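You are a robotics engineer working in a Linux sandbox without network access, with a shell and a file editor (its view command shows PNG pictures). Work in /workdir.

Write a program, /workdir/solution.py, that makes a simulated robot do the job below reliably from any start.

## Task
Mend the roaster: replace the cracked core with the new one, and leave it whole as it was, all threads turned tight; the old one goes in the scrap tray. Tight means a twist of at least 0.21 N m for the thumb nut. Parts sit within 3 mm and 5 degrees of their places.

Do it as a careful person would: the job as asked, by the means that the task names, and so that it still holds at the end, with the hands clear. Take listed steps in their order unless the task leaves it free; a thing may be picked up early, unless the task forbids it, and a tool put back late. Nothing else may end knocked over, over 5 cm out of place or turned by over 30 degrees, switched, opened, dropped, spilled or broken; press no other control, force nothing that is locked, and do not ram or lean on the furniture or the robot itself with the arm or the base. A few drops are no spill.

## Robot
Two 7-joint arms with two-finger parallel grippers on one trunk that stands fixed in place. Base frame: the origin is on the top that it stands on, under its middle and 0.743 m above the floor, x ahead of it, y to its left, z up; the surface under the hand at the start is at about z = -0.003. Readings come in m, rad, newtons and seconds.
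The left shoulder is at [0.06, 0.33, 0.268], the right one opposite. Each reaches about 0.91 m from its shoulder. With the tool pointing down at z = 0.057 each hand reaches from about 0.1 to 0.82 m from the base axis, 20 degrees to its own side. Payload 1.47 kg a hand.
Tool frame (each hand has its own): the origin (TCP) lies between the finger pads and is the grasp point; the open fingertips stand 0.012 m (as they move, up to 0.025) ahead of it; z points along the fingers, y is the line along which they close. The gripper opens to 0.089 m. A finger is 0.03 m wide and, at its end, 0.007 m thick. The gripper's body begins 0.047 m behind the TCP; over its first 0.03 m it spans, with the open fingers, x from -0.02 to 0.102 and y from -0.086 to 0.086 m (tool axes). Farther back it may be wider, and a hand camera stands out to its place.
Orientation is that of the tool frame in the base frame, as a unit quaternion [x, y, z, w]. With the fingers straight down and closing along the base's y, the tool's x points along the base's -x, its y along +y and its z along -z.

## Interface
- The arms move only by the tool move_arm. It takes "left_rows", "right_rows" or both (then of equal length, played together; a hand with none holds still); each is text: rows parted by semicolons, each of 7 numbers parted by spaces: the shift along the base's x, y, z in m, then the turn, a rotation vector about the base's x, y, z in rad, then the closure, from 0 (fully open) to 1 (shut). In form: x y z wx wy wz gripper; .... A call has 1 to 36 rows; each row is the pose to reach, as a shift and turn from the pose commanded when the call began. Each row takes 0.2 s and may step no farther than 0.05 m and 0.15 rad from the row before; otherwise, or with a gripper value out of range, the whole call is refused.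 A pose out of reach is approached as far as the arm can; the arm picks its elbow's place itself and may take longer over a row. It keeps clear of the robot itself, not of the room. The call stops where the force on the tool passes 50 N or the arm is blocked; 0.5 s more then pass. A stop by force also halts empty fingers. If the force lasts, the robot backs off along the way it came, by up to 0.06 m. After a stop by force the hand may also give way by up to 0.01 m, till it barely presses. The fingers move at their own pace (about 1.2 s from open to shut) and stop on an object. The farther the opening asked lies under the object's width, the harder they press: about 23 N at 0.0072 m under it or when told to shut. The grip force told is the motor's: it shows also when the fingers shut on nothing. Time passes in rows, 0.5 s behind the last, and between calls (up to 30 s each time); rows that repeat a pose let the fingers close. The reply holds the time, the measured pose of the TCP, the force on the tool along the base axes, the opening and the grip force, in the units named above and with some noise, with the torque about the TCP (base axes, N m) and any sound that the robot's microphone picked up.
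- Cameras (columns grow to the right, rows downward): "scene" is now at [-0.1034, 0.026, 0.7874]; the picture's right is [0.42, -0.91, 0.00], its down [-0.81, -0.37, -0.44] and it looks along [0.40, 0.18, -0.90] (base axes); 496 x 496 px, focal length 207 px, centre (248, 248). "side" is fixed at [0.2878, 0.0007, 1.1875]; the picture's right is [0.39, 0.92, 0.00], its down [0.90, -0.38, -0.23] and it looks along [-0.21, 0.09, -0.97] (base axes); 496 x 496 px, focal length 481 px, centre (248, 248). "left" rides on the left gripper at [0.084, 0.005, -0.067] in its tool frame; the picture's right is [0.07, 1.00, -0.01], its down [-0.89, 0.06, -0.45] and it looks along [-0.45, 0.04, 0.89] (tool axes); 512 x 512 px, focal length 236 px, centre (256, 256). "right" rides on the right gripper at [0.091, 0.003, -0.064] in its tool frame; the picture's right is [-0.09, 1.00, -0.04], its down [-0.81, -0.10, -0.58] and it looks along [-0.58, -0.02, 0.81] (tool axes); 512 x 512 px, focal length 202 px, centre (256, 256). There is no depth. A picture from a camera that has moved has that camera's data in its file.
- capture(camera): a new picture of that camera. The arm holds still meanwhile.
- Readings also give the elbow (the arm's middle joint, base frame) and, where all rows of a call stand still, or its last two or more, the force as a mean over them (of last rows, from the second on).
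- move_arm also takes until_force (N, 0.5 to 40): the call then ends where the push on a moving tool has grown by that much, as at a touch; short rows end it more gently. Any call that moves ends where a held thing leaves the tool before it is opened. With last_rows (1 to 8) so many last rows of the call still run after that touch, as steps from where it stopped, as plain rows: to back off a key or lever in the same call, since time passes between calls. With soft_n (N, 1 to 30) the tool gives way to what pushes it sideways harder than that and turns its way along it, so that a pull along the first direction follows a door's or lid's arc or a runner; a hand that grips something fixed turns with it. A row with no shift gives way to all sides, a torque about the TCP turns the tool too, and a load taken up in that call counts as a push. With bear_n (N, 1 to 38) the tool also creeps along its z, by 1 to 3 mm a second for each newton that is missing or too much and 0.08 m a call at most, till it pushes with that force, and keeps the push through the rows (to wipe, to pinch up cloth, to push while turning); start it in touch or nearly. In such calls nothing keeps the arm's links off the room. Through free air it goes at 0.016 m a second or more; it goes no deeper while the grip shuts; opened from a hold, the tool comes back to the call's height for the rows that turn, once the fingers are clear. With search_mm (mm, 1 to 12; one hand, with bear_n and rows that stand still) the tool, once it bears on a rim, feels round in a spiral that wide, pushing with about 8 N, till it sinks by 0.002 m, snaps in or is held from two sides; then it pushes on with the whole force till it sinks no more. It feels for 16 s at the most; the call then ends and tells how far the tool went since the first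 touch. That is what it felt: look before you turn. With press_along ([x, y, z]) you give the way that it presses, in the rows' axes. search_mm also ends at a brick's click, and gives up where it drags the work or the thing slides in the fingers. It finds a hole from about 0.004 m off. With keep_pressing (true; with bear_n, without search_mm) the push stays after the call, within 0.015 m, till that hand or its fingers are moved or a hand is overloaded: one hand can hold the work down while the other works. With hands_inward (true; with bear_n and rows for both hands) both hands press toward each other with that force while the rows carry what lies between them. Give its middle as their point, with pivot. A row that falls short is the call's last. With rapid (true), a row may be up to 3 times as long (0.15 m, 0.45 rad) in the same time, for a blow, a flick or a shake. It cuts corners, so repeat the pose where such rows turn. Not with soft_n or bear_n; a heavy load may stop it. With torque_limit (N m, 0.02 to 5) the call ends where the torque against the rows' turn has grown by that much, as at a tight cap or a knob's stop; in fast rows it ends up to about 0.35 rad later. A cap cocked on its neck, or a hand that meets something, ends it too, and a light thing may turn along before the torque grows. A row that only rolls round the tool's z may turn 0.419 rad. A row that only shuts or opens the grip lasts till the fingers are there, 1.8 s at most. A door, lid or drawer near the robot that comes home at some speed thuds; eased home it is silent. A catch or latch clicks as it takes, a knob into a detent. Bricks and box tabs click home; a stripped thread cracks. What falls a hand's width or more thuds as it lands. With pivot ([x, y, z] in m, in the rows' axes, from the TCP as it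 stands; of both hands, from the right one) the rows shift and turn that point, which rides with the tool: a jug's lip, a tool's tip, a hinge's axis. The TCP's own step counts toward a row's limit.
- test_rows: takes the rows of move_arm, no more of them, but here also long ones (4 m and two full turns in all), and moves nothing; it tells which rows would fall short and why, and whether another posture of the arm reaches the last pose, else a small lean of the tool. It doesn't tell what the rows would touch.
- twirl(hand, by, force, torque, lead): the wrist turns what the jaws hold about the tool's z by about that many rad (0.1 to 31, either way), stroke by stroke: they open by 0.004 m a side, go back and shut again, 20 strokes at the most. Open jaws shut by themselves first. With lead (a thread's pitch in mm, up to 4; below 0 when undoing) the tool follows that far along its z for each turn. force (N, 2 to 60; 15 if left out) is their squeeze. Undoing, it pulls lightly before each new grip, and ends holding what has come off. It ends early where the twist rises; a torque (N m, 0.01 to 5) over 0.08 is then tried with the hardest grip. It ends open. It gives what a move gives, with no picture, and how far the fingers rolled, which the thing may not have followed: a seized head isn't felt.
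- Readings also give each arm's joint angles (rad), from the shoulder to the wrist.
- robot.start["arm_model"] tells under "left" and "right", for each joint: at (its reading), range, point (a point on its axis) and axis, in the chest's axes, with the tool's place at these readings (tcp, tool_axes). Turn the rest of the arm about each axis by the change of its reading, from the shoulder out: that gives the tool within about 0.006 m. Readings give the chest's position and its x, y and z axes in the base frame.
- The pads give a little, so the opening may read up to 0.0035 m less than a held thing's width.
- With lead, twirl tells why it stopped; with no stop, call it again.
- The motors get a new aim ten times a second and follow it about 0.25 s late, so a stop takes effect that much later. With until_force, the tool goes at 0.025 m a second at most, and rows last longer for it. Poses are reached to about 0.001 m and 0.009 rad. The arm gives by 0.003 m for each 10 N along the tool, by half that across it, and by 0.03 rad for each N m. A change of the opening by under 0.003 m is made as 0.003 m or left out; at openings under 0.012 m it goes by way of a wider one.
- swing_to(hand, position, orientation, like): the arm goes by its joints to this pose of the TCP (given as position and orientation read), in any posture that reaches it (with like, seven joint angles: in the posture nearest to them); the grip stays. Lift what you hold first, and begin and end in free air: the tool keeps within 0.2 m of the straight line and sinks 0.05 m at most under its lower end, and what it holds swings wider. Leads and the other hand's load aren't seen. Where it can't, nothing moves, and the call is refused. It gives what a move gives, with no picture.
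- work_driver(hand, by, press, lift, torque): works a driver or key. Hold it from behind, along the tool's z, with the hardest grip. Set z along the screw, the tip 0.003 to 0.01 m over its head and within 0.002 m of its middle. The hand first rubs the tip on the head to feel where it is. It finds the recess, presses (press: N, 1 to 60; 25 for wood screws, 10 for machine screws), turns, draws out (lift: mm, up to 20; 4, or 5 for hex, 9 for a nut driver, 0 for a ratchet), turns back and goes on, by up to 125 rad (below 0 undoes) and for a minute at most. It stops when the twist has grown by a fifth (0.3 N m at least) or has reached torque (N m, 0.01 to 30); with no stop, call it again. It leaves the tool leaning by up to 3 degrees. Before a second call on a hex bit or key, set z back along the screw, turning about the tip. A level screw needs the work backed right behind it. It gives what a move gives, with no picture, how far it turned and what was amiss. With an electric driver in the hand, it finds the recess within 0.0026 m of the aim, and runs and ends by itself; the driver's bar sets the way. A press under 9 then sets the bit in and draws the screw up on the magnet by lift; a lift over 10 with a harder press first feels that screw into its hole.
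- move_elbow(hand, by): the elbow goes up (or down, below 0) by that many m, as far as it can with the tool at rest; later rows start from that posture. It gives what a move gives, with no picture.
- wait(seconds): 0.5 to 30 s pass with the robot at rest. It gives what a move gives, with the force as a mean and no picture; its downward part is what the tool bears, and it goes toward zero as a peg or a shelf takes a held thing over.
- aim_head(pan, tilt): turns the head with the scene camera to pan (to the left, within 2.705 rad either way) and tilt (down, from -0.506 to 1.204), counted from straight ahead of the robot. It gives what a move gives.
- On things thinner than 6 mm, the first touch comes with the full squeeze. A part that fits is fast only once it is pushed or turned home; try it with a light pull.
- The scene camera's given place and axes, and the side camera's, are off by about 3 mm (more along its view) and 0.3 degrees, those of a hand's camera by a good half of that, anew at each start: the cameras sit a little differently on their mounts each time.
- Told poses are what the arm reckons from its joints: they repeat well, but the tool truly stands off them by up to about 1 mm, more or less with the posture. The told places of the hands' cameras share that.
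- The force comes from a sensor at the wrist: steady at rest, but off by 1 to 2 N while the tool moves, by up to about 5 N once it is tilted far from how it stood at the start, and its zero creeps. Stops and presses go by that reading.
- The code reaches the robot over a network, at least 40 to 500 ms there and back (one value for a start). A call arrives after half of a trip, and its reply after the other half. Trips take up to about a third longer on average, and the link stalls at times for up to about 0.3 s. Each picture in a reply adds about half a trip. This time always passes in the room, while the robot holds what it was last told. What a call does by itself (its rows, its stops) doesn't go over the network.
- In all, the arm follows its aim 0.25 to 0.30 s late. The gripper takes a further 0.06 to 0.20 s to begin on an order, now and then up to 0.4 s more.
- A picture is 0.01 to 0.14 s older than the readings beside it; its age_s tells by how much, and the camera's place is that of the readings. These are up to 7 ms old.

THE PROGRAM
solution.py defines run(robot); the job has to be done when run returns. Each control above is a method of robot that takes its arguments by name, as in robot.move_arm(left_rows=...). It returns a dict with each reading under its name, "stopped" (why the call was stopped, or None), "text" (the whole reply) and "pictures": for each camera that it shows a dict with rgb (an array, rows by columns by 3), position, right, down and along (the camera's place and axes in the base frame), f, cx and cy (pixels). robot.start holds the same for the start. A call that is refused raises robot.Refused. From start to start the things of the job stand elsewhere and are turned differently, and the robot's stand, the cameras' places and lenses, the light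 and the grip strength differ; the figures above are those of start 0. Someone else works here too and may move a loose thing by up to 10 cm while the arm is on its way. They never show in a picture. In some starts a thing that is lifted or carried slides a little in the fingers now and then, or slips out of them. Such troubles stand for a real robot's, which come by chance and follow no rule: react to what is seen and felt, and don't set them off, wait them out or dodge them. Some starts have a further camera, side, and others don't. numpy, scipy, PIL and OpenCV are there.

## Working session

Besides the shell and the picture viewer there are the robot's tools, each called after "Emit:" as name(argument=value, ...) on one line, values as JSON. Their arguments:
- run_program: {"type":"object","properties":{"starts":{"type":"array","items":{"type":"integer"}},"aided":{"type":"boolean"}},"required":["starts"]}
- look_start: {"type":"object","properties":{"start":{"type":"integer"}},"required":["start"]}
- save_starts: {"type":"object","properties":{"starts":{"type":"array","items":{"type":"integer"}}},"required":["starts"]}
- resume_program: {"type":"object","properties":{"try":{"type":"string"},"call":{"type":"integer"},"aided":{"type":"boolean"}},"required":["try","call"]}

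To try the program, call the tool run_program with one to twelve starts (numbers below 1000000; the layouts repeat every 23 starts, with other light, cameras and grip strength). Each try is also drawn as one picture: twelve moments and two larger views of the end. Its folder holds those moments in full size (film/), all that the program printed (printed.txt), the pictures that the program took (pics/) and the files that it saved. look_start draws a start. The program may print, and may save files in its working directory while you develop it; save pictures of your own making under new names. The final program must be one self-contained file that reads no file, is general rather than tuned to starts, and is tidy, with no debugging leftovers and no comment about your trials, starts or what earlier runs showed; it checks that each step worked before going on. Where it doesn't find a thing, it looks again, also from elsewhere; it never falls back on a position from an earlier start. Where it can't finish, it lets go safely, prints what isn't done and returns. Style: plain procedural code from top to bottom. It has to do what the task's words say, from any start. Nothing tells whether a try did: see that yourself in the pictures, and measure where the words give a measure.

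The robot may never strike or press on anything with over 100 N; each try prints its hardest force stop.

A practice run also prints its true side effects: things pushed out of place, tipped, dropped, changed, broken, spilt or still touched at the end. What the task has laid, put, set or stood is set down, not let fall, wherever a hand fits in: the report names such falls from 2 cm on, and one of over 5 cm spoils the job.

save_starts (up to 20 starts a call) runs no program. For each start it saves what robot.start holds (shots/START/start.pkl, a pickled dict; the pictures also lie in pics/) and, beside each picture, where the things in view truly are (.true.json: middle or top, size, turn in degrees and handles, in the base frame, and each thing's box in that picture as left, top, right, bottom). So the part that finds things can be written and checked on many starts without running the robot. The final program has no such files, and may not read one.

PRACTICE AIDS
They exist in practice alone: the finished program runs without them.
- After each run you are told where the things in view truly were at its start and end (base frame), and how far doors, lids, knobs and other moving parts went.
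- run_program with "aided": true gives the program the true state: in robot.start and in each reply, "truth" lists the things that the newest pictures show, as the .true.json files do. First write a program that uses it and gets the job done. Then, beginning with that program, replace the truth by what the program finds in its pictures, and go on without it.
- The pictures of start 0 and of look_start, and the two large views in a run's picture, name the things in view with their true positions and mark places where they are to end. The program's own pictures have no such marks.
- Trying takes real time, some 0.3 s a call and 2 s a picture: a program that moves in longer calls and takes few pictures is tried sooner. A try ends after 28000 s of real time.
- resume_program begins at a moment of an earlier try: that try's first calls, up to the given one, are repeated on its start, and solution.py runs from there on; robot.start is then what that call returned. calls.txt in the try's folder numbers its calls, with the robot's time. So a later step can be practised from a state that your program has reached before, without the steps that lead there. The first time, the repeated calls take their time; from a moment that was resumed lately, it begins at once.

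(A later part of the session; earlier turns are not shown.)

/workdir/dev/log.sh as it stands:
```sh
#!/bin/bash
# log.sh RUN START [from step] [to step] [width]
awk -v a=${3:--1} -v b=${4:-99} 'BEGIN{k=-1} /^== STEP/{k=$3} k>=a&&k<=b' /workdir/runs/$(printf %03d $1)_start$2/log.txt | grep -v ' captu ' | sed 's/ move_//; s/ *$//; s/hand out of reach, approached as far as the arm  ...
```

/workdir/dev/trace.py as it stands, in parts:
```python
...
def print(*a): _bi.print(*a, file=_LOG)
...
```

Emit:
run_program(starts=[0,3,13,2], aided=true)

```text
start 0: the program ran to its end; ended at 417 s after 228 calls; force stops 0; side effects: spare core old is still touched; picture: runs/019_start0/film.png
truly, at the start (base frame, m): roaster base middle [0.147, 0.15, 0.088], turned -96.0 degrees; new core middle [0.096, 0.563, 0.059], turned -75.0 degrees; roaster jacket middle [0.153, 0.15, 0.108], turned -96.0 degrees; clamp yoke middle [0.153, 0.15, 0.162], turned -96.0 degrees; roaster lid middle [0.153, 0.15, 0.199], turned -96.0 degrees; thumb nut middle [0.16, 0.222, 0.176], turned -96.0 degrees; thumb nut middle [0.145, 0.077, 0.176], turned -96.0 degrees; scrap tray top [0.058, -0.176, 0.001], turned -108.0 degrees; wire basket middle [0.533, 0.542, 0.053], turned -100.0 degrees
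truly, at the end (base frame, m): roaster base middle [0.147, 0.15, 0.088], turned -96.0 degrees; new core middle [0.096, 0.563, 0.059], turned -75.0 degrees; roaster jacket middle [0.285, 0.48, 0.078], turned 13.0 degrees; clamp yoke middle [0.296, -0.234, 0.003], turned 135.0 degrees; roaster lid middle [-0.036, 0.14, 0.016], turned -73.0 degrees; thumb nut middle [0.215, -0.04, 0.005], turned -110.0 degrees; thumb nut middle [0.285, 0.234, 0.005], turned 52.0 degrees; cracked core middle [0.27, -0.45, 0.695], turned 123.0 degrees; scrap tray top [0.058, -0.176, 0.001], turned -108.0 degrees; wire basket middle [0.533, 0.542, 0.053], turned -100.0 degrees; leaflet middle [0.433, 0.104, 0.131], turned -103.0 degrees

start 3: the program ran to its end; ended at 1346 s after 880 calls; force stops 0; side effects: none; picture: runs/019_start3/film.png
truly, at the start (base frame, m): roaster base middle [0.187, -0.129, 0.091], turned -65.0 degrees; new core middle [0.052, 0.123, 0.061], turned -75.0 degrees; roaster jacket middle [0.193, -0.127, 0.111], turned -65.0 degrees; clamp yoke middle [0.193, -0.127, 0.167], turned -65.0 degrees; roaster lid middle [0.193, -0.127, 0.205], turned -65.0 degrees; thumb nut middle [0.16, -0.059, 0.181], turned -65.0 degrees; thumb nut middle [0.225, -0.194, 0.181], turned -65.0 degrees; scrap tray top [0.157, -0.508, 0.001], turned -80.0 degrees; leaflet middle [0.451, -0.252, 0.122], turned -97.0 degrees; scrap tray middle [0.157, -0.508, 0.011], turned -80.0 degrees
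truly, at the end (base frame, m):

start 13: the program ran to its end; ended at 1183 s after 717 calls; force stops 0; side effects: none; picture: runs/019_start13/film.png
truly, at the start (base frame, m): roaster base middle [0.172, -0.162, 0.091], turned -107.0 degrees; new core middle [0.004, 0.176, 0.06], turned -44.0 degrees; roaster jacket middle [0.178, -0.164, 0.112], turned -107.0 degrees; clamp yoke middle [0.178, -0.164, 0.17], turned -107.0 degrees; roaster lid middle [0.178, -0.164, 0.209], turned -107.0 degrees; thumb nut middle [0.2, -0.09, 0.184], turned -107.0 degrees; thumb nut middle [0.156, -0.238, 0.184], turned -107.0 degrees; scrap tray top [0.126, -0.533, -0.001], turned -89.0 degrees; leaflet middle [0.444, -0.108, 0.123], turned -101.0 degrees; scrap tray middle [0.126, -0.533, 0.009], turned -89.0 degrees
truly, at the end (base frame, m): roaster base middle [0.172, -0.162, 0.091], turned -107.0 degrees; new core middle [0.179, -0.163, 0.092], turned -38.0 degrees; roaster jacket middle [0.179, -0.163, 0.112], turned -168.0 degrees; clamp yoke middle [0.179, -0.163, 0.174], turned -106.0 degrees; roaster lid middle [0.179, -0.164, 0.209], turned 164.0 degrees; thumb nut middle [0.2, -0.09, 0.183], turned -6.0 degrees; thumb nut middle [0.265, 0.019, 0.009], turned 77.0 degrees; scrap tray top [0.126, -0.533, -0.001], turned -89.0 degrees

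start 2: the program ran to its end; ended at 1636 s after 974 calls; force stops 0; side effects: none; picture: runs/019_start2/film.png
truly, at the start (base frame, m): roaster base middle [0.173, -0.145, 0.084], turned -78.0 degrees; new core middle [-0.011, 0.139, 0.056], turned -69.0 degrees; roaster jacket middle [0.179, -0.144, 0.103], turned -78.0 degrees; clamp yoke middle [0.179, -0.144, 0.155], turned -78.0 degrees; roaster lid middle [0.179, -0.144, 0.19], turned -78.0 degrees; thumb nut middle [0.164, -0.075, 0.168], turned -78.0 degrees; thumb nut middle [0.194, -0.212, 0.168], turned -78.0 degrees; scrap tray top [0.215, -0.467, 0.001], turned -89.0 degrees; leaflet middle [0.413, -0.057, 0.119], turned -71.0 degrees
truly, at the end (base frame, m): roaster base middle [0.183, -0.134, 0.084], turned -91.0 degrees; new core middle [0.189, -0.133, 0.084], turned -69.0 degrees; roaster jacket middle [0.189, -0.133, 0.103], turned 178.0 degrees; clamp yoke middle [0.19, -0.134, 0.162], turned -91.0 degrees; roaster lid middle [0.19, -0.133, 0.19], turned -53.0 degrees; thumb nut middle [0.115, 0.279, 0.009], turned 142.0 degrees; thumb nut middle [0.188, -0.204, 0.167], turned -38.0 degrees; cracked core middle [0.214, -0.468, 0.06], turned -91.0 degrees; scrap tray top [0.215, -0.467, 0.001], turned -89.0 degrees; wire basket middle [0.411, 0.354, 0.054], turned -95.0 degrees; leaflet middle [0.413, -0.057, 0.119], turned -71.0 degrees
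```

```bash
cd /workdir; cat > dev/sum.sh <<'E'
#!/bin/bash
# sum.sh RUN [starts]: steps' times, setbacks, losses
r=$(printf %03d $1); shift
for d in $( [ $# -gt 0 ] && for s in "$@"; do echo /workdir/runs/${r}_start$s; done || ls -dv /workdir/runs/${r}_start* ); do echo -n "** ${d##*start}: "
awk '/^#[0-9]/{n=$1} /^== STEP/{printf "[%s@%d]",$3,$(NF-4)} /^Setback|^While|^== LOST|^== END|^Not done|^Done|Error|Setback:/{sub(/^Setback: (the )?/,""); printf " %s %s", n, substr($0,1,110)} END{print ""}' $d/log.txt | cut -c1-${W:-1100}; done
E
chmod +x dev/sum.sh; dev/sum.sh 19
```

```text
** 0: [0@24][1@153][2@274][3@310][4@349][5@386] #220 swing_to was refused: it found no way there; nothing moved. #220 swing_to was refused: it found no way there; nothing moved. #220 swing_to was refused: it found no way there; nothing moved. #220 swing_to was refused: it found no way there; nothing moved. #220 swing_to was refused: it found no way there; nothing moved. #220 swing_to was refused: it found no way there; nothing moved. #220 swing_to was refused: it found no way there; nothing moved. #220 swing_to was refused: it found no way there; nothing moved. #220 <run_path>.Setback: the cracked core could not be brought to its place
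** 2: [0@9][1@129] #120 swing_to was refused: it found no way there; nothing moved. #121 swing_to was refused: it found no way there; nothing moved. #123 swing_to was refused: it found no way there; nothing moved. #124 swing_to was refused: it found no way there; nothing moved. #124 swing_to was refused: it found no way there; nothing moved.[2@262] #147 left arm finds no clear route. #147 left arm finds no clear route. #147 left arm finds no clear route. #147 left arm finds no clear route.[3@298] #167 left arm finds no clear route. #168 left arm finds no clear route. #173 swing_to was refused: it found no way there; nothing moved.[4@360][5@404][6@444][7@491][8@540][9@576] #322 right arm was stopped in row 5 (right hand): the held thing left the tool; the commanded pose is now the measu #322 == LOST lid [0.203,0.13,0.087] [([0.212, 0.108, 0.014], 0)][10@650] #487 first nut does not sit right. #586 first nut does not come off.[11@1274] #792 second nut does not go into its seat. #855 fingers did not close on the second nut. #956 roaster is nowhere to be seen. #959 == LOST second nut [0.19,-0.
** 3: [0@16][1@138][2@272][3@305] #184 yoke did not come down where it should.[4@379][5@420][6@454] #247 swing_to was refused: it found no way there; nothing moved.[7@510][8@557][9@601] #333 lid has left the right hand. #333 == LOST lid [0.296,0.179,0.004] [([0.295, 0.179, 0.016], 0)][10@665][11@853] #552 second nut does not go into its seat. #622 second nut does not go into its seat. #693 second nut does not go into its seat. #765 second nut does not go into its seat. #837 second nut does not go into its seat. #843 left arm was stopped in row 5 (left hand): the held thing left the tool; the commanded pose is now the measure #843 == LOST second nut [0.335,0.015,0.069] [] #853 == LOST second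 nut [0.286,0.026,-0.005] [] #868 second nut is caught. #879 second nut is caught. #879 <run_path>.Setback: the second nut could not be brought to its place
** 13: [0@21][1@134][2@326][3@373] #232 swing_to was refused: it found no way there; nothing moved.[4@412][5@450][6@495] #309 left arm cannot get out of the way.[7@588][8@632][9@673][10@714][11@888] #596 second nut does not go into its seat. #652 second nut does not go into its seat. #671 left arm was stopped in row 5 (left hand): the held thing left the tool; the commanded pose is now the measure #671 == LOST second nut [0.245,0.025,0.072] [([0.2, -0.09, 0.183], 0), ([0.265, 0.019, 0.009], 89)] #686 left arm was stopped (left hand): the arm was blocked; the commanded pose is now the measured one. #716 no hand can get at the second nut. #716 no hand can get at the second nut. #716 no hand can get at the second nut. #716 no hand can get at the second nut. #716 <run_path>.Setback: the second nut could not be brought to its place
```

```bash
cd /workdir && cat > dev/slides.py <<'E'
import sys,glob,re,numpy as np
for f in sorted(glob.glob('/workdir/runs/%03d_*/log.txt'%int(sys.argv[1]))):
    last=None
    for l in open(f):
        if l.startswith('== STEP'): st=' '.join(l.split()[2:5]); last=None
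        m=re.match(r'#(\d+) (\S+) (\S+) (\w) (\S+).* g([\d.]+)/(\d+)(.* err(\[.*?\])t(\d+))?',l)
        if not m: continue
        if not m[8]:
            if last and last[2]==m[4]: last=None
            continue
        e=np.array(eval(m[9])); t=int(m[10])
        if last and (abs(e[2]-last[0][2])>2.2 or abs(t-last[1])>2): print(f.split('/')[-2][9:],st,'#'+m[1],m[3],m[5],'g',m[6],last[0],last[1],'->',e,t,'held %.0fs'%(float(m[2])-last[3]))
        last=(e,t,m[4],last[3] if last else float(m[2]))
E
python3 dev/slides.py 19 | head -30; for s in 0 2 3 13; do grep -B1 "REFUSED" runs/019_start$s/log.txt | grep -E "^#[0-9]" | cut -c1-150; done | head
```

```text
0 2 lid aside #155 swing [0.0671,0.1658,0.3858] g 0.0217 [ 0.4 -0.4  2. ] 1 -> [ 0.5 -2.9  7.7] 11 held 6s
0 2 lid aside #156 swing [-0.0347,0.1396,0.3949] g 0.0217 [ 0.5 -2.9  7.7] 11 -> [ 0.4 -0.3  2. ] 0 held 8s
0 3 yoke aside #177 swing [0.2884,-0.037,0.3979] g 0.0257 [-0.7  0.1  1. ] 0 -> [ 0.6  0.3 29.7] 19 held 4s
0 3 yoke aside #178 swing [0.339,-0.2769,0.3753] g 0.0257 [ 0.6  0.3 29.7] 19 -> [-0.1  0.1 11.1] 3 held 6s
0 3 yoke aside #181 move_ [0.3387,-0.2783,0.1145] g 0.0257 [ 1.   0.1 10.5] 3 -> [-0.9 -0.2  0.3] 0 held 11s
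0 5 cracked core #219 swing [0.3042,-0.2549,0.6841] g 0.0589 [-0.8 -0.8  1.5] 0 -> [ 9.1 20.  19.3] 21 held 5s
0 5 cracked core #220 swing [0.2396,-0.445,0.7424] g 0.0589 [ 9.1 20.  19.3] 21 -> [31.2  0.6 25.8] 33 held 8s
13 3 yoke aside #234 swing [0.1704,-0.0687,0.3261] g 0.0271 [-0.8  0.6  0.6] 0 -> [-0.4  0.9 12.4] 10 held 8s
13 3 yoke aside #235 swing [0.2654,0.1254,0.1522] g 0.0271 [-0.4  0.9 12.4] 10 -> [ 0.3 -0.2  2. ] 0 held 10s
13 4 jacket aside #254 move_ [0.1779,-0.1642,0.3768] g 0.0596 [0.6 0.1 1.5] 0 -> [ 0.4 -0.2  4.3] 0 held 3s
13 4 jacket aside #256 swing [0.3206,-0.4184,0.51] g 0.0596 [ 1.  -0.4  4.9] 0 -> [-3.  -1.4  7.5] 2 held 7s
13 4 jacket aside #259 move_ [0.3203,-0.4197,0.2497] g 0.0596 [-2.  -0.3  6.5] 2 -> [ 0.4 -0.4  2. ] 1 held 11s
13 6 new core #330 swing [0.1015,-0.0577,0.5702] g 0.0628 [-0.8 -0.   2.3] 0 -> [4.7 1.5 5.6] 6 held 4s
13 6 new core #331 swing [0.1783,-0.164,0.3324] g 0.0628 [4.7 1.5 5.6] 6 -> [-0.3 -0.9  2.2] 0 held 7s
13 7 jacket seated #356 swing [0.176,-0.1619,0.5069] g 0.0596 [0.4 1.2 1.8] 0 -> [ 1.  -1.3  8.9] 1 held 6s
13 7 jacket seated #359 move_ [0.1784,-0.162,0.3772] g 0.0596 [ 0.9 -0.7  8.7] 1 -> [-0.1  0.2  2.5] 1 held 9s
13 8 yoke seated #381 swing [0.2662,0.125,0.3723] g 0.0271 [0.2 0.7 0.6] 0 -> [-0.2  0.2 10.8] 3 held 4s
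13 8 yoke seated #384 move_ [0.1963,-0.1002,0.249] g 0.0271 [ 0.6  0.3 10.1] 3 -> [-0.4  0.2  0.8] 0 held 10s
13 11 second nut #544 swing [0.3083,-0.1568,0.4445] g 0.0281 [-0.6  0.6  0.6] 0 -> [ 3.2 -2.3  9.8] 31 held 6s
13 11 second nut #545 swing [0.1555,-0.2372,0.2643] g 0.0281 [ 3.2 -2.3  9.8] 31 -> [-0.4  0.7  0.7] 0 held 8s
13 11 second nut #618 swing [0.2696,0.0224,0.5355] g 0.0276 [-1.2  0.6  0.9] 0 -> [ 3.4  3.4 11. ] 40 held 4s
13 11 second nut #619 swing [0.1556,-0.2378,0.2633] g 0.0276 [ 3.4  3.4 11. ] 40 -> [-0.   0.7  0.7] 0 held 6s
13 11 second nut #671 move_ [0.2446,0.025,0.0987] g 0.0 [-0.9  0.1  1.1] 0 -> [-20.4   6.2  83.2] 89 held 2s
2 0 first nut #58 swing [0.1594,-0.0935,0.2983] g 0.0248 [0.9 0.5 0.3] 0 -> [ 2.2 -0.6  2.8] 11 held 4s
2 0 first nut #59 swing [0.1545,0.0548,0.1512] g 0.0248 [ 2.2 -0.6  2.8] 11 -> [-0.1 -0.1  0.3] 0 held 6s
2 1 second nut #121 swing [0.2927,0.1373,0.6776] g 0.0257 [-0.1 -0.   0.6] 0 -> [ 3.1 -2.3  9. ] 29 held 8s
2 1 second nut #122 swing [0.2157,0.2435,0.6461] g 0.0257 [ 3.1 -2.3  9. ] 29 -> [1.  0.9 1.5] 5 held 11s
2 1 second nut #123 swing [0.1412,0.2373,0.6833] g 0.0257 [1.  0.9 1.5] 5 -> [0.6 5.1 9.1] 39 held 13s
2 1 second nut #125 swing [0.028,0.1419,0.6496] g 0.0257 [0.6 5.1 9.1] 39 -> [-2.6  4.6 11.3] 38 held 18s
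2 1 second nut #126 swing [0.0392,-0.0312,0.5649] g 0.0251 [-2.6  4.6 11.3] 38 -> [-2.9  1.7  8.9] 27 held 20s
#220 412.2 swing r [0.2396,-0.445,0.7424] y1.43 F[-0.3,-0.2,-3.1] Mz0.01 g0.0589/23 q[-0.53,-0.09,-0.62,0.38,0.7,2.42,-1.94] dq0.20 err[31.2,0.6,25.8]
#120 231.9 swing l [0.1638,-0.0765,0.4453] y1.29 F[0.2,-0.3,-0.1] Mz0.01 g0.0257/28 q[0.44,-0.18,0.76,1.55,0.12,1.73,2.5] dq0.01 err[-0.1,-0.,0.6]t0/0
#121 234.9 swing l [0.2927,0.1373,0.6776] y1.61 F[0.4,-0.3,-0.6] Mz0.01 g0.0257/27 q[-0.7,-0.58,0.41,1.14,0.72,2.06,1.85] dq0.02 err[3.1,-2.3,9.]t29/2
#123 239.7 swing l [0.1412,0.2373,0.6833] y-2.94 F[0.,-0.1,-0.7] Mz0.01 g0.0257/28 q[-1.77,-0.81,0.1,0.62,0.2,2.65,1.91] dq0.01 err[0.6,5.1,9.1]t39/38
#124 242.3 swing r [-0.1612,-0.4909,0.2392] y2.59 F[-0.5,0.,0.1] Mz-0.01 g0.0376/0 q[2.7,-1.07,0.76,2.56,0.65,1.52,0.5] dq0.02   
#173 332.7 swing l [0.2347,-0.1625,0.4897] y-2.74 F[1.9,-0.4,-1.3] Mz0.0 g0.0248/28 q[-2.15,-0.87,-0.88,0.4,-1.9,2.47,-1.24] dq0.46 err[0.7,0.3,1.7]t0
#247 460.1 swing l [0.2859,-0.0778,0.4729] y2.77 F[0.2,-0.3,0.] Mz0.02 g0.0441/0 q[-0.39,0.41,2.01,1.49,-0.72,1.76,-2.02] dq0.01   
#232 391.6 swing l [0.1965,-0.1002,0.4417] y-1.85 F[-0.3,0.1,-0.5] Mz-0.01 g0.0271/21 q[-0.2,0.32,1.77,1.43,-0.32,1.77,-0.34] dq0.01 err[-0.6,0.9,0.7]
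```

```bash
cd /workdir && dev/log.sh 19 13 10 10 140 | sed -n '17,200p' | grep -v "g0.03[0-9]*/0" | tail -62
```

```text
#452 770.2 l [0.1999,-0.0896,0.2072] y2.22 F[-0.4,1.1,3.1] Mz0.01 g0.0276/21 torqu=0.16
   fit first nut seated 0.99 d[-0.,0.,-0.] err[-0.2,0.4,0.7] tilt 0/0.0
#456 777.1 l [0.2,-0.0898,0.2072] y1.18 F[-0.4,0.4,0.5] Mz-0.01 g0.0276/21
#457 780.6 l [0.2002,-0.0895,0.2063] y2.23 F[-0.1,0.1,0.4] Mz-0.01 g0.0276/21 torqu=0.16
   fit first nut seated 0.98 d[0.1,0.,-0.3] err[-0.1,0.4,0.5] tilt 0/0.0
#461 787.5 l [0.1996,-0.0897,0.2063] y1.18 F[0.2,-0.1,0.3] Mz0.0 g0.0276/21
#462 791.0 l [0.2001,-0.0897,0.2054] y2.23 F[-0.3,0.1,0.6] Mz-0.01 g0.0276/21 torqu=0.16
   fit first nut seated 0.98 d[-0.3,0.1,0.2] err[-0.3,0.4,0.9] tilt 0/0.0
#466 797.8 l [0.1997,-0.0897,0.2051] y1.18 F[0.,0.1,0.5] Mz-0.01 g0.0276/21
#467 801.3 l [0.2003,-0.0899,0.2043] y2.23 F[0.4,0.2,0.5] Mz-0.04 g0.0276/21 torqu=0.16
   fit first nut seated 0.98 d[0.2,-0.,-0.2] err[-0.2,0.4,0.8] tilt 0/0.0
#471 808.4 l [0.1998,-0.0896,0.2051] y1.18 F[-0.,0.2,0.3] Mz-0.03 g0.0276/22
#472 811.9 l [0.2005,-0.0898,0.2042] y2.23 F[2.3,-0.2,0.2] Mz0.02 g0.0276/21 torqu=0.16
   fit first nut seated 0.97 d[-0.,0.,0.2] err[-0.2,0.4,0.2] tilt 0/0.0
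#476 818.8 l [0.2001,-0.0896,0.2037] y1.18 F[0.1,0.1,0.3] Mz-0.01 g0.0276/21
#477 819.9 l [0.2001,-0.0896,0.2036] y1.11 F[-0.2,0.,0.5] Mz0.02 g0.0276/21
#478 821.0 l [0.2001,-0.0896,0.2036] y1.04 F[-0.1,0.2,0.3] Mz0.0 g0.0276/21
#479 822.0 l [0.2001,-0.0896,0.2036] y0.97 F[0.,0.3,0.7] Mz-0.01 g0.0276/21
#480 823.1 l [0.2001,-0.0896,0.2036] y0.90 F[0.,0.2,0.3] Mz0.0 g0.0276/21
#481 824.2 l [0.2001,-0.0896,0.2036] y0.83 F[0.1,0.2,0.4] Mz0.0 g0.0276/21
#482 825.3 l [0.2001,-0.0896,0.2036] y0.76 F[0.,0.4,0.4] Mz0.02 g0.0276/21
   fit first nut seated 0.99 d[0.,0.1,-0.2] err[-0.2,0.5,-0.1] tilt 0/0.0
#486 830.0 l [0.2002,-0.0894,0.2034] y1.18 F[-0.5,0.6,0.5] Mz0.0 g0.0276/20
#487 833.6 l [0.1999,-0.0891,0.2024] y2.23 F[0.1,-1.,0.4] Mz-0.04 g0.0276/21 torqu=0.16
   fit first nut seated 0.98 d[0.1,-0.,-0.] err[-0.1,0.5,0.1] tilt 0/0.0
#491 840.7 l [0.1998,-0.0892,0.2026] y1.18 F[0.1,0.3,0.1] Mz0.01 g0.0276/21
#492 841.7 l [0.1998,-0.0892,0.2026] y1.11 F[0.,0.5,0.4] Mz0.01 g0.0276/21
#493 842.8 l [0.1999,-0.0892,0.2026] y1.05 F[0.1,0.3,0.5] Mz0.02 g0.0276/21
#494 843.8 l [0.1999,-0.0892,0.2026] y0.97 F[0.,0.1,0.4] Mz0.02 g0.0276/21
#495 844.9 l [0.1999,-0.0892,0.2026] y0.90 F[0.,0.1,0.6] Mz0.02 g0.0276/21
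#496 846.0 l [0.1999,-0.0892,0.2026] y0.83 F[-0.3,0.1,0.5] Mz-0.01 g0.0276/21
#497 847.0 l [0.1999,-0.0892,0.2025] y0.76 F[-0.4,0.,0.3] Mz0.02 g0.0276/21
   fit first nut seated 0.98 d[-0.1,0.,0.2] err[-0.2,0.5,0.2] tilt 0/0.0
#501 851.6 l [0.1998,-0.0893,0.2024] y1.18 F[0.1,-0.1,0.3] Mz-0.01 g0.0281/20
#502 853.6 l [0.1999,-0.0892,0.202] y-0.69 F[0.3,-0.6,0.3] Mz-0.16 g0.0271/20 torqu=0.16 TORQUE
   fit first nut seated 0.96 d[-0.,0.1,-0.3] err[-0.3,0.5,0.6] tilt 0/0.0
#506 858.8 l [0.2,-0.0891,0.2027] y1.18 F[0.8,-0.5,0.2] Mz0.0 g0.0281/21
#507 859.8 l [0.2,-0.0891,0.2027] y1.12 F[0.7,0.,0.6] Mz0.11 g0.0281/21
#508 860.9 l [0.2,-0.0891,0.2027] y1.05 F[0.2,-0.1,0.2] Mz0.13 g0.0281/21
#509 861.9 l [0.2,-0.0891,0.2027] y0.98 F[0.1,-0.2,0.3] Mz0.15 g0.0281/20
#510 863.0 l [0.2001,-0.0893,0.2029] y0.91 F[0.3,-0.2,0.1] Mz0.18 g0.0281/21
#511 864.1 l [0.2,-0.0893,0.2028] y0.84 F[-0.2,-0.2,0.3] Mz0.14 g0.0281/20
#512 865.2 l [0.2,-0.0893,0.2025] y0.77 F[-0.2,0.,0.3] Mz0.09 g0.0281/21
#513 866.4 l [0.1998,-0.0895,0.2022] y0.70 F[-0.3,0.,0.3] Mz0.11 g0.0281/21
#514 868.2 l [0.1999,-0.0894,0.202] y0.63 F[0.6,-2.,-2.2] Mz0.05 g0.0281/21
#515 869.2 l [0.2005,-0.089,0.2019] y0.56 F[1.5,-0.6,-3.1] Mz0.05 g0.0276/21
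#516 870.3 l [0.2002,-0.0892,0.2019] y0.49 F[2.2,1.8,-2.7] Mz0.1 g0.0271/20
#517 871.3 l [0.2002,-0.0892,0.2019] y0.42 F[1.1,-0.5,-3.4] Mz0.13 g0.0271/21
#518 872.5 l [0.2001,-0.0892,0.2019] y0.35 F[0.6,-0.3,-3.3] Mz0.12 g0.0271/20
#519 873.5 l [0.2001,-0.0893,0.2019] y0.28 F[0.4,-1.,-3.6] Mz0.21 g0.0271/21
#520 874.6 l [0.2001,-0.0893,0.2019] y0.21 F[0.2,-0.8,-3.3] Mz0.15 g0.0271/21
#521 875.6 l [0.2002,-0.0892,0.2019] y0.14 F[0.1,-0.8,-3.4] Mz0.15 g0.0271/21
#522 876.7 l [0.2002,-0.0893,0.2019] y0.07 F[-0.2,-0.6,-3.4] Mz0.18 g0.0271/20
#523 877.7 l [0.2002,-0.0893,0.2019] y0.00 F[-0.1,-0.7,-3.5] Mz0.17 g0.0271/21
#524 878.8 l [0.2002,-0.0893,0.2019] y-0.06 F[2.2,-1.2,-3.9] Mz0.18 g0.0271/21
#525 879.8 l [0.2001,-0.0893,0.2019] y-0.14 F[0.6,-0.3,-3.2] Mz0.21 g0.0271/21
#526 880.9 l [0.2001,-0.0892,0.2019] y-0.21 F[0.,-0.7,-3.4] Mz0.22 g0.0276/21
#527 881.9 l [0.2,-0.0892,0.2019] y-0.27 F[0.2,-0.6,-3.4] Mz0.18 g0.0276/21
#528 883.2 l [0.2,-0.0892,0.2019] y-0.35 F[0.3,-0.5,-3.2] Mz0.24 g0.0276/21
#529 884.3 l [0.2,-0.0892,0.2019] y-0.42 F[0.,-0.3,-3.1] Mz0.29 g0.0276/20
   fit base+ seated 0.67 d[-0.2,-0.2,-0.2] true [0.172, -0.162] -107.0 z2.5
   fit first nut seated 0.88 d[-0.2,0.3,0.4] err[-0.5,0.8,0.7] tilt 0/0.0
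```

```bash
cd /workdir && wc -l src/*.py && cat src/10_model.py
```

```text
  235 src/10_model.py
  323 src/20_motion.py
  109 src/30_pictures.py
  185 src/35_parts.py
  269 src/36_fitting.py
  144 src/40_room.py
  207 src/50_looking.py
  364 src/60_handling.py
   99 src/70_nuts.py
   37 src/80_job.py
 1972 total
"""Mend the roaster: strip it, scrap the cracked core, fit the new one, rebuild it."""

import cv2
import numpy as np
from scipy import ndimage
from scipy.sparse.csgraph import dijkstra
from scipy.spatial.distance import cdist
from scipy.spatial.transform import Rotation

STATE = {}   # the robot, the table and the roaster's measures
ARMS = {}    # for each hand: its aim, readings, camera and load
THINGS = {}  # for each part of the roaster: where it is
SHAPES = {}  # for each other thing in the room: the blocks that stand for it


# ---------------------------------------------------------------- geometry

UP = np.array([0.0, 0.0, 1.0])


def about(vector):
    """The rotation matrix of a rotation vector."""
    return Rotation.from_rotvec(vector).as_matrix()


def turn_between(first, second):
    """The rotation vector that takes the first axes to the second."""
    return Rotation.from_matrix(second @ np.swapaxes(first, -1, -2)).as_rotvec()


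def pointing_down(yaw, lean=0.0):
    """Tool axes with the fingers down and the camera toward yaw.

    A lean tips the hand about its closing line, the wrist toward the camera.
    """
    return about(UP * yaw) @ about([0.0, lean, 0.0]) @ np.diag([1.0, -1.0, -1.0])


def heading(angle):
    return np.array([np.cos(angle), np.sin(angle), 0.0])


def bearing(vector):
    return np.arctan2(vector[1], vector[0])


def wrapped(angle, period=2 * np.pi):
    return (angle + period / 2) % period - period / 2


def at_height(point, z):
    return np.array([point[0], point[1], z])


def apart(first, second):
    """The level distance between two points."""
    return np.hypot(first[0] - second[0], first[1] - second[1])


# --------------------------------------------------------------- arm model

SIDE = {"left": 1.0, "right": -1.0}
OTHER = {"left": "right", "right": "left"}
FULL_GAP = 0.0887
FLANGE_TO_TCP = 0.1498
JOINT_STEPS = np.array([[0, 0, 0], [0, 0, 0], [0, 0, 0.293], [0.0525, 0, 0],
                        [-0.0775, 0, 0.3425], [0, 0, 0], [-0.076, 0, 0.097]])
JOINT_WEIGHTS = np.array([1.0, 1.2, 0.8, 0.8, 0.4, 0.4, 0.3])
# Balls (link, x, y, z, radius) round the right arm; the left is its mirror image.
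LINK_BALLS = np.array([
    [0, 0, 0, -0.24, 0.064], [0, -0.06, 0, -0.235, 0.03], [0, 0, 0, -0.18, 0.054],
    [0, 0, 0, -0.12, 0.05], [1, 0, 0, -0.06, 0.051], [1, 0, 0, 0, 0.053],
    [2, 0, 0.04, 0, 0.053], [2, 0, 0.072, 0, 0.055], [2, 0, 0.075, 0.06, 0.05],
    [2, 0, 0.07, 0.115, 0.052], [2, 0, 0.03, 0.115, 0.05], [2, 0, 0, 0.105, 0.048],
    [2, 0, 0, 0.16, 0.047], [3, 0, 0, -0.085, 0.047], [3, 0.01, 0.01, -0.04, 0.048],
    [3, 0.0525, 0.025, 0, 0.052], [3, 0.0525, -0.02, 0, 0.048], [4, 0, -0.063, 0, 0.053],
    [4, -0.038, -0.063, 0.042, 0.048], [4, -0.0775, -0.063, 0.085, 0.051],
    [4, -0.0775, 0, 0.09, 0.046], [4, -0.0775, 0, 0.145, 0.044], [5, 0, 0, -0.145, 0.044],
    [5, 0, -0.025, -0.105, 0.038], [5, 0, -0.062, -0.055, 0.034], [5, 0, -0.05, 0, 0.048],
    [6, 0, 0.015, 0, 0.048], [6, -0.04, 0.01, 0.012, 0.044], [6, -0.076, 0, 0.015, 0.045],
    [6, -0.076, 0, 0.065, 0.04]])
# Where the balls of each section begin; the hand's follow the links'.
UPPER_ARM, FOREARM, WRIST, BERTH, BODY, FINGERS = 6, 14, 23, 30, 32, 39
SELF_MARGIN, SWING_MARGIN = 0.008, 0.02
MAST_BALLS = np.array([[-0.01 - 0.145 * t, 0, 0.13 + 0.55 * t, 0.022]
                       for t in np.linspace(0, 1, 18)] + [[-0.135, 0, 0.8, 0.08]])


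def chain(hand, joints):
    """Axes and origins of the eight links and the tool, for rows of joint angles."""
    joints = np.atleast_2d(joints)
    axes = np.empty((len(joints), 9, 3, 3))
    origins = np.empty((len(joints), 9, 3))
    axes[:, 0], origins[:, 0] = np.eye(3), ARMS[hand]["shoulder"]
    for i in range(7):
        origins[:, i + 1] = origins[:, i] + axes[:, i] @ JOINT_STEPS[i]
        a, b, sign = (2, 0, 1.0) if i % 2 else (0, 1, -SIDE[hand])
        cos, sin = np.cos(joints[:, i, None]), np.sin(sign * joints[:, i, None])
        axes[:, i + 1] = axes[:, i]
        axes[:, i + 1, :, a] = cos * axes[:, i, :, a] + sin * axes[:, i, :, b]
        axes[:, i + 1, :, b] = cos * axes[:, i, :, b] - sin * axes[:, i, :, a]
    axes[:, 8] = axes[:, 7] * [-1, -1, 1]
    origins[:, 8] = origins[:, 7] + FLANGE_TO_TCP * axes[:, 7, :, 2]
    return axes, origins


def solve_joints(hand, joints, position, tool, steps):
    """Bring each row of joint angles to a pose by the least motion; also gives the miss."""
    joints = np.atleast_2d(joints)
    for step in range(steps + 1):
        axes, origins = chain(hand, joints)
        miss = np.c_[position - origins[:, 8], turn_between(axes[:, 8], tool)]
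        if step == steps:
            break
        spins = -SIDE[hand] * axes[:, 1:8, :, 2]
        spins[:, 1::2] = axes[:, 2:8:2, :, 1]
        effects = np.concatenate([np.cross(spins, origins[:, 8:] - origins[:, 1:8]), spins], 2)
        normal = effects.transpose(0, 2, 1) @ effects + 1e-4 * np.eye(6)
        change = (effects @ np.linalg.solve(normal, miss[..., None]))[..., 0]
        change /= np.maximum(1.0, 2.0 * np.abs(change).max(1, keepdims=True))
        joints = np.clip(joints + change, *ARMS[hand]["range"])
    return joints, np.linalg.norm(miss, axis=1)


def levelled(hand, joints):
    """The same postures with the wrist bent so that the fingers point down."""
    joints = joints.copy()
    down = -chain(hand, joints)[0][:, 4, 2]
    joints[:, 4] = -SIDE[hand] * np.arctan2(down[:, 1], down[:, 0])
    joints[:, 5] = np.arccos(np.clip(down[:, 2], -1, 1))
    return joints


def random_postures(hand, count):
    low = [-2.95, -1.6, -2.95, 0.9, 0, 0, -2.9]
    high = [2.95, 1.6, 2.95, 3.05, 0, 0, 2.9]
    return levelled(hand, STATE["dice"].uniform(low, high, (count, 7)))


def tip_reach(gap):
    """How far the fingertips stand ahead of the TCP at an opening."""
    return np.sqrt(0.055 ** 2 - (gap / 2 - 0.0089) ** 2) - 0.030


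def hand_balls(hand, gap):
    """Balls (x, y, z, radius) round the hand, in tool axes.

    The first two are the berth that the robot keeps from itself; then come
    the camera and the body, and last the fingers.
    """
    y, z = gap / 2, tip_reach(gap)
    camera = ARMS[hand]["eye"] + [0.004, 0.0, -0.008]
    middle = [[0, 0, -0.09, 0.066], [*camera, 0.035],
              [*camera, 0.02], [0.065, 0, -0.095, 0.016], [0, 0, -0.128, 0.042]]
    side = np.array([[0, 0.024, -0.088, 0.034], [0, y / 2 + 0.043, -0.07, 0.022],
                     [0, y + 0.02, z - 0.06, 0.018], [0, y + 0.002, z - 0.03, 0.015],
                     [0.009, y + 0.003, z - 0.006, 0.006], [-0.009, y + 0.003, z - 0.006, 0.006]])
    return np.vstack([middle, np.c_[side, side * [1, -1, 1, 1]].reshape(-1, 4)])


def arm_balls(hand, joints=None, outfit=None):
    """Centres and radii of the balls round an arm; the outfit is its hand and load."""
    joints = ARMS[hand]["joints"] if joints is None else joints
    outfit = outfit_of(hand) if outfit is None else outfit
    balls = np.vstack([LINK_BALLS * [1, 1, -SIDE[hand], 1, 1],
                       np.c_[np.full(len(outfit), 8), outfit]])
    links = balls[:, 0].astype(int)
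    axes, origins = chain(hand, joints)
    centres = origins[:, links] + np.einsum("nkij,kj->nki", axes[:, links], balls[:, 1:4])
    return centres, balls[:, 4]


def outfit_of(hand):
    balls = [hand_balls(hand, ARMS[hand]["gap"])]
    for name in parts_that_are(hand):
        load = STATE["scale"] * np.array(kind_of(name)["balls"])
        balls.append(np.c_[THINGS[name]["place"] + load[:, :3] @ THINGS[name]["axes"].T, load[:, 3]])
    return np.vstack(balls)


def block(centre, top, radius=0.0, length=0.0, width=0.0, yaw=0.0, foot=-1.0):
    """An upright box, grown by a radius; with no length or width it is a cylinder."""
    return [centre[0], centre[1], yaw, length / 2, width / 2, radius, foot, top]


def block_distances(points, blocks):
    """The distance from each point to each block."""
    x, y, yaw, half_length, half_width, radius, foot, top = np.array(blocks, np.float32).T
    points = points.astype(np.float32)[..., None]
    dx, dy, z = points[..., 0, :] - x, points[..., 1, :] - y, points[..., 2, :]
    along = np.abs(dx * np.cos(yaw) + dy * np.sin(yaw)) - half_length
    across = np.abs(dy * np.cos(yaw) - dx * np.sin(yaw)) - half_width
    level = corner_distance(along, across) - radius
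    return corner_distance(level, np.maximum(foot - z, z - top))


def corner_distance(first, second):
    outside = np.sqrt(np.maximum(first, 0) ** 2 + np.maximum(second, 0) ** 2)
    return outside + np.minimum(np.maximum(first, second), 0)


def ball_distances(centres, radii, others, other_radii):
    """For each posture, the least gap between its balls and some other balls."""
    gaps = (cdist(centres.reshape(-1, 3), others) - other_radii).min(1)
    return (gaps.reshape(centres.shape[:2]) - radii).min(1)


def obstacles(skip=()):
    standing = {name: thing["blocks"] for name, thing in THINGS.items() if thing["where"] not in ARMS}
    return [b for name, blocks in {**SHAPES, **standing}.items() if name not in skip for b in blocks]


def slack(hand, joints, outfit, skip=(), alone=False):
    """For each posture, the room to spare beyond the safety margins, in m.

    The fingers and their load may touch the things named in skip; alone
    leaves out the moving links of the other arm.
    """
    joints = np.atleast_2d(joints)
    centres, radii = arm_balls(hand, joints, outfit)
    gaps = []
    for part, left_out, margin in ((slice(UPPER_ARM, BERTH), (), 0.01), (slice(BODY, FINGERS), (), 0.003),
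                                   (slice(FINGERS, None), skip, 0.003)):
        nearest = np.minimum(block_distances(centres[:, part], obstacles(left_out)).min(2),
                             clutter_distances(centres[:, part]))
        gaps.append((nearest - radii[part]).min(1) - margin)
    others, other_radii = arm_balls(OTHER[hand])
    fixed = np.vstack([np.c_[others[0], other_radii][:UPPER_ARM if alone else None], MAST_BALLS])
    gaps.append(ball_distances(centres[:, UPPER_ARM:], radii[UPPER_ARM:], fixed[:, :3], fixed[:, 3])
                - SELF_MARGIN)
    own = np.linalg.norm(centres[:, WRIST:, None] - centres[:, None, :FOREARM], axis=3)
    gaps.append((own - radii[WRIST:, None] - radii[:FOREARM]).min((1, 2)) - SELF_MARGIN)
    low, high = ARMS[hand]["range"]
    gaps.append(0.15 * (np.minimum(joints - low, high - joints).min(1) - 0.08))
    return np.min(gaps, axis=0)
```

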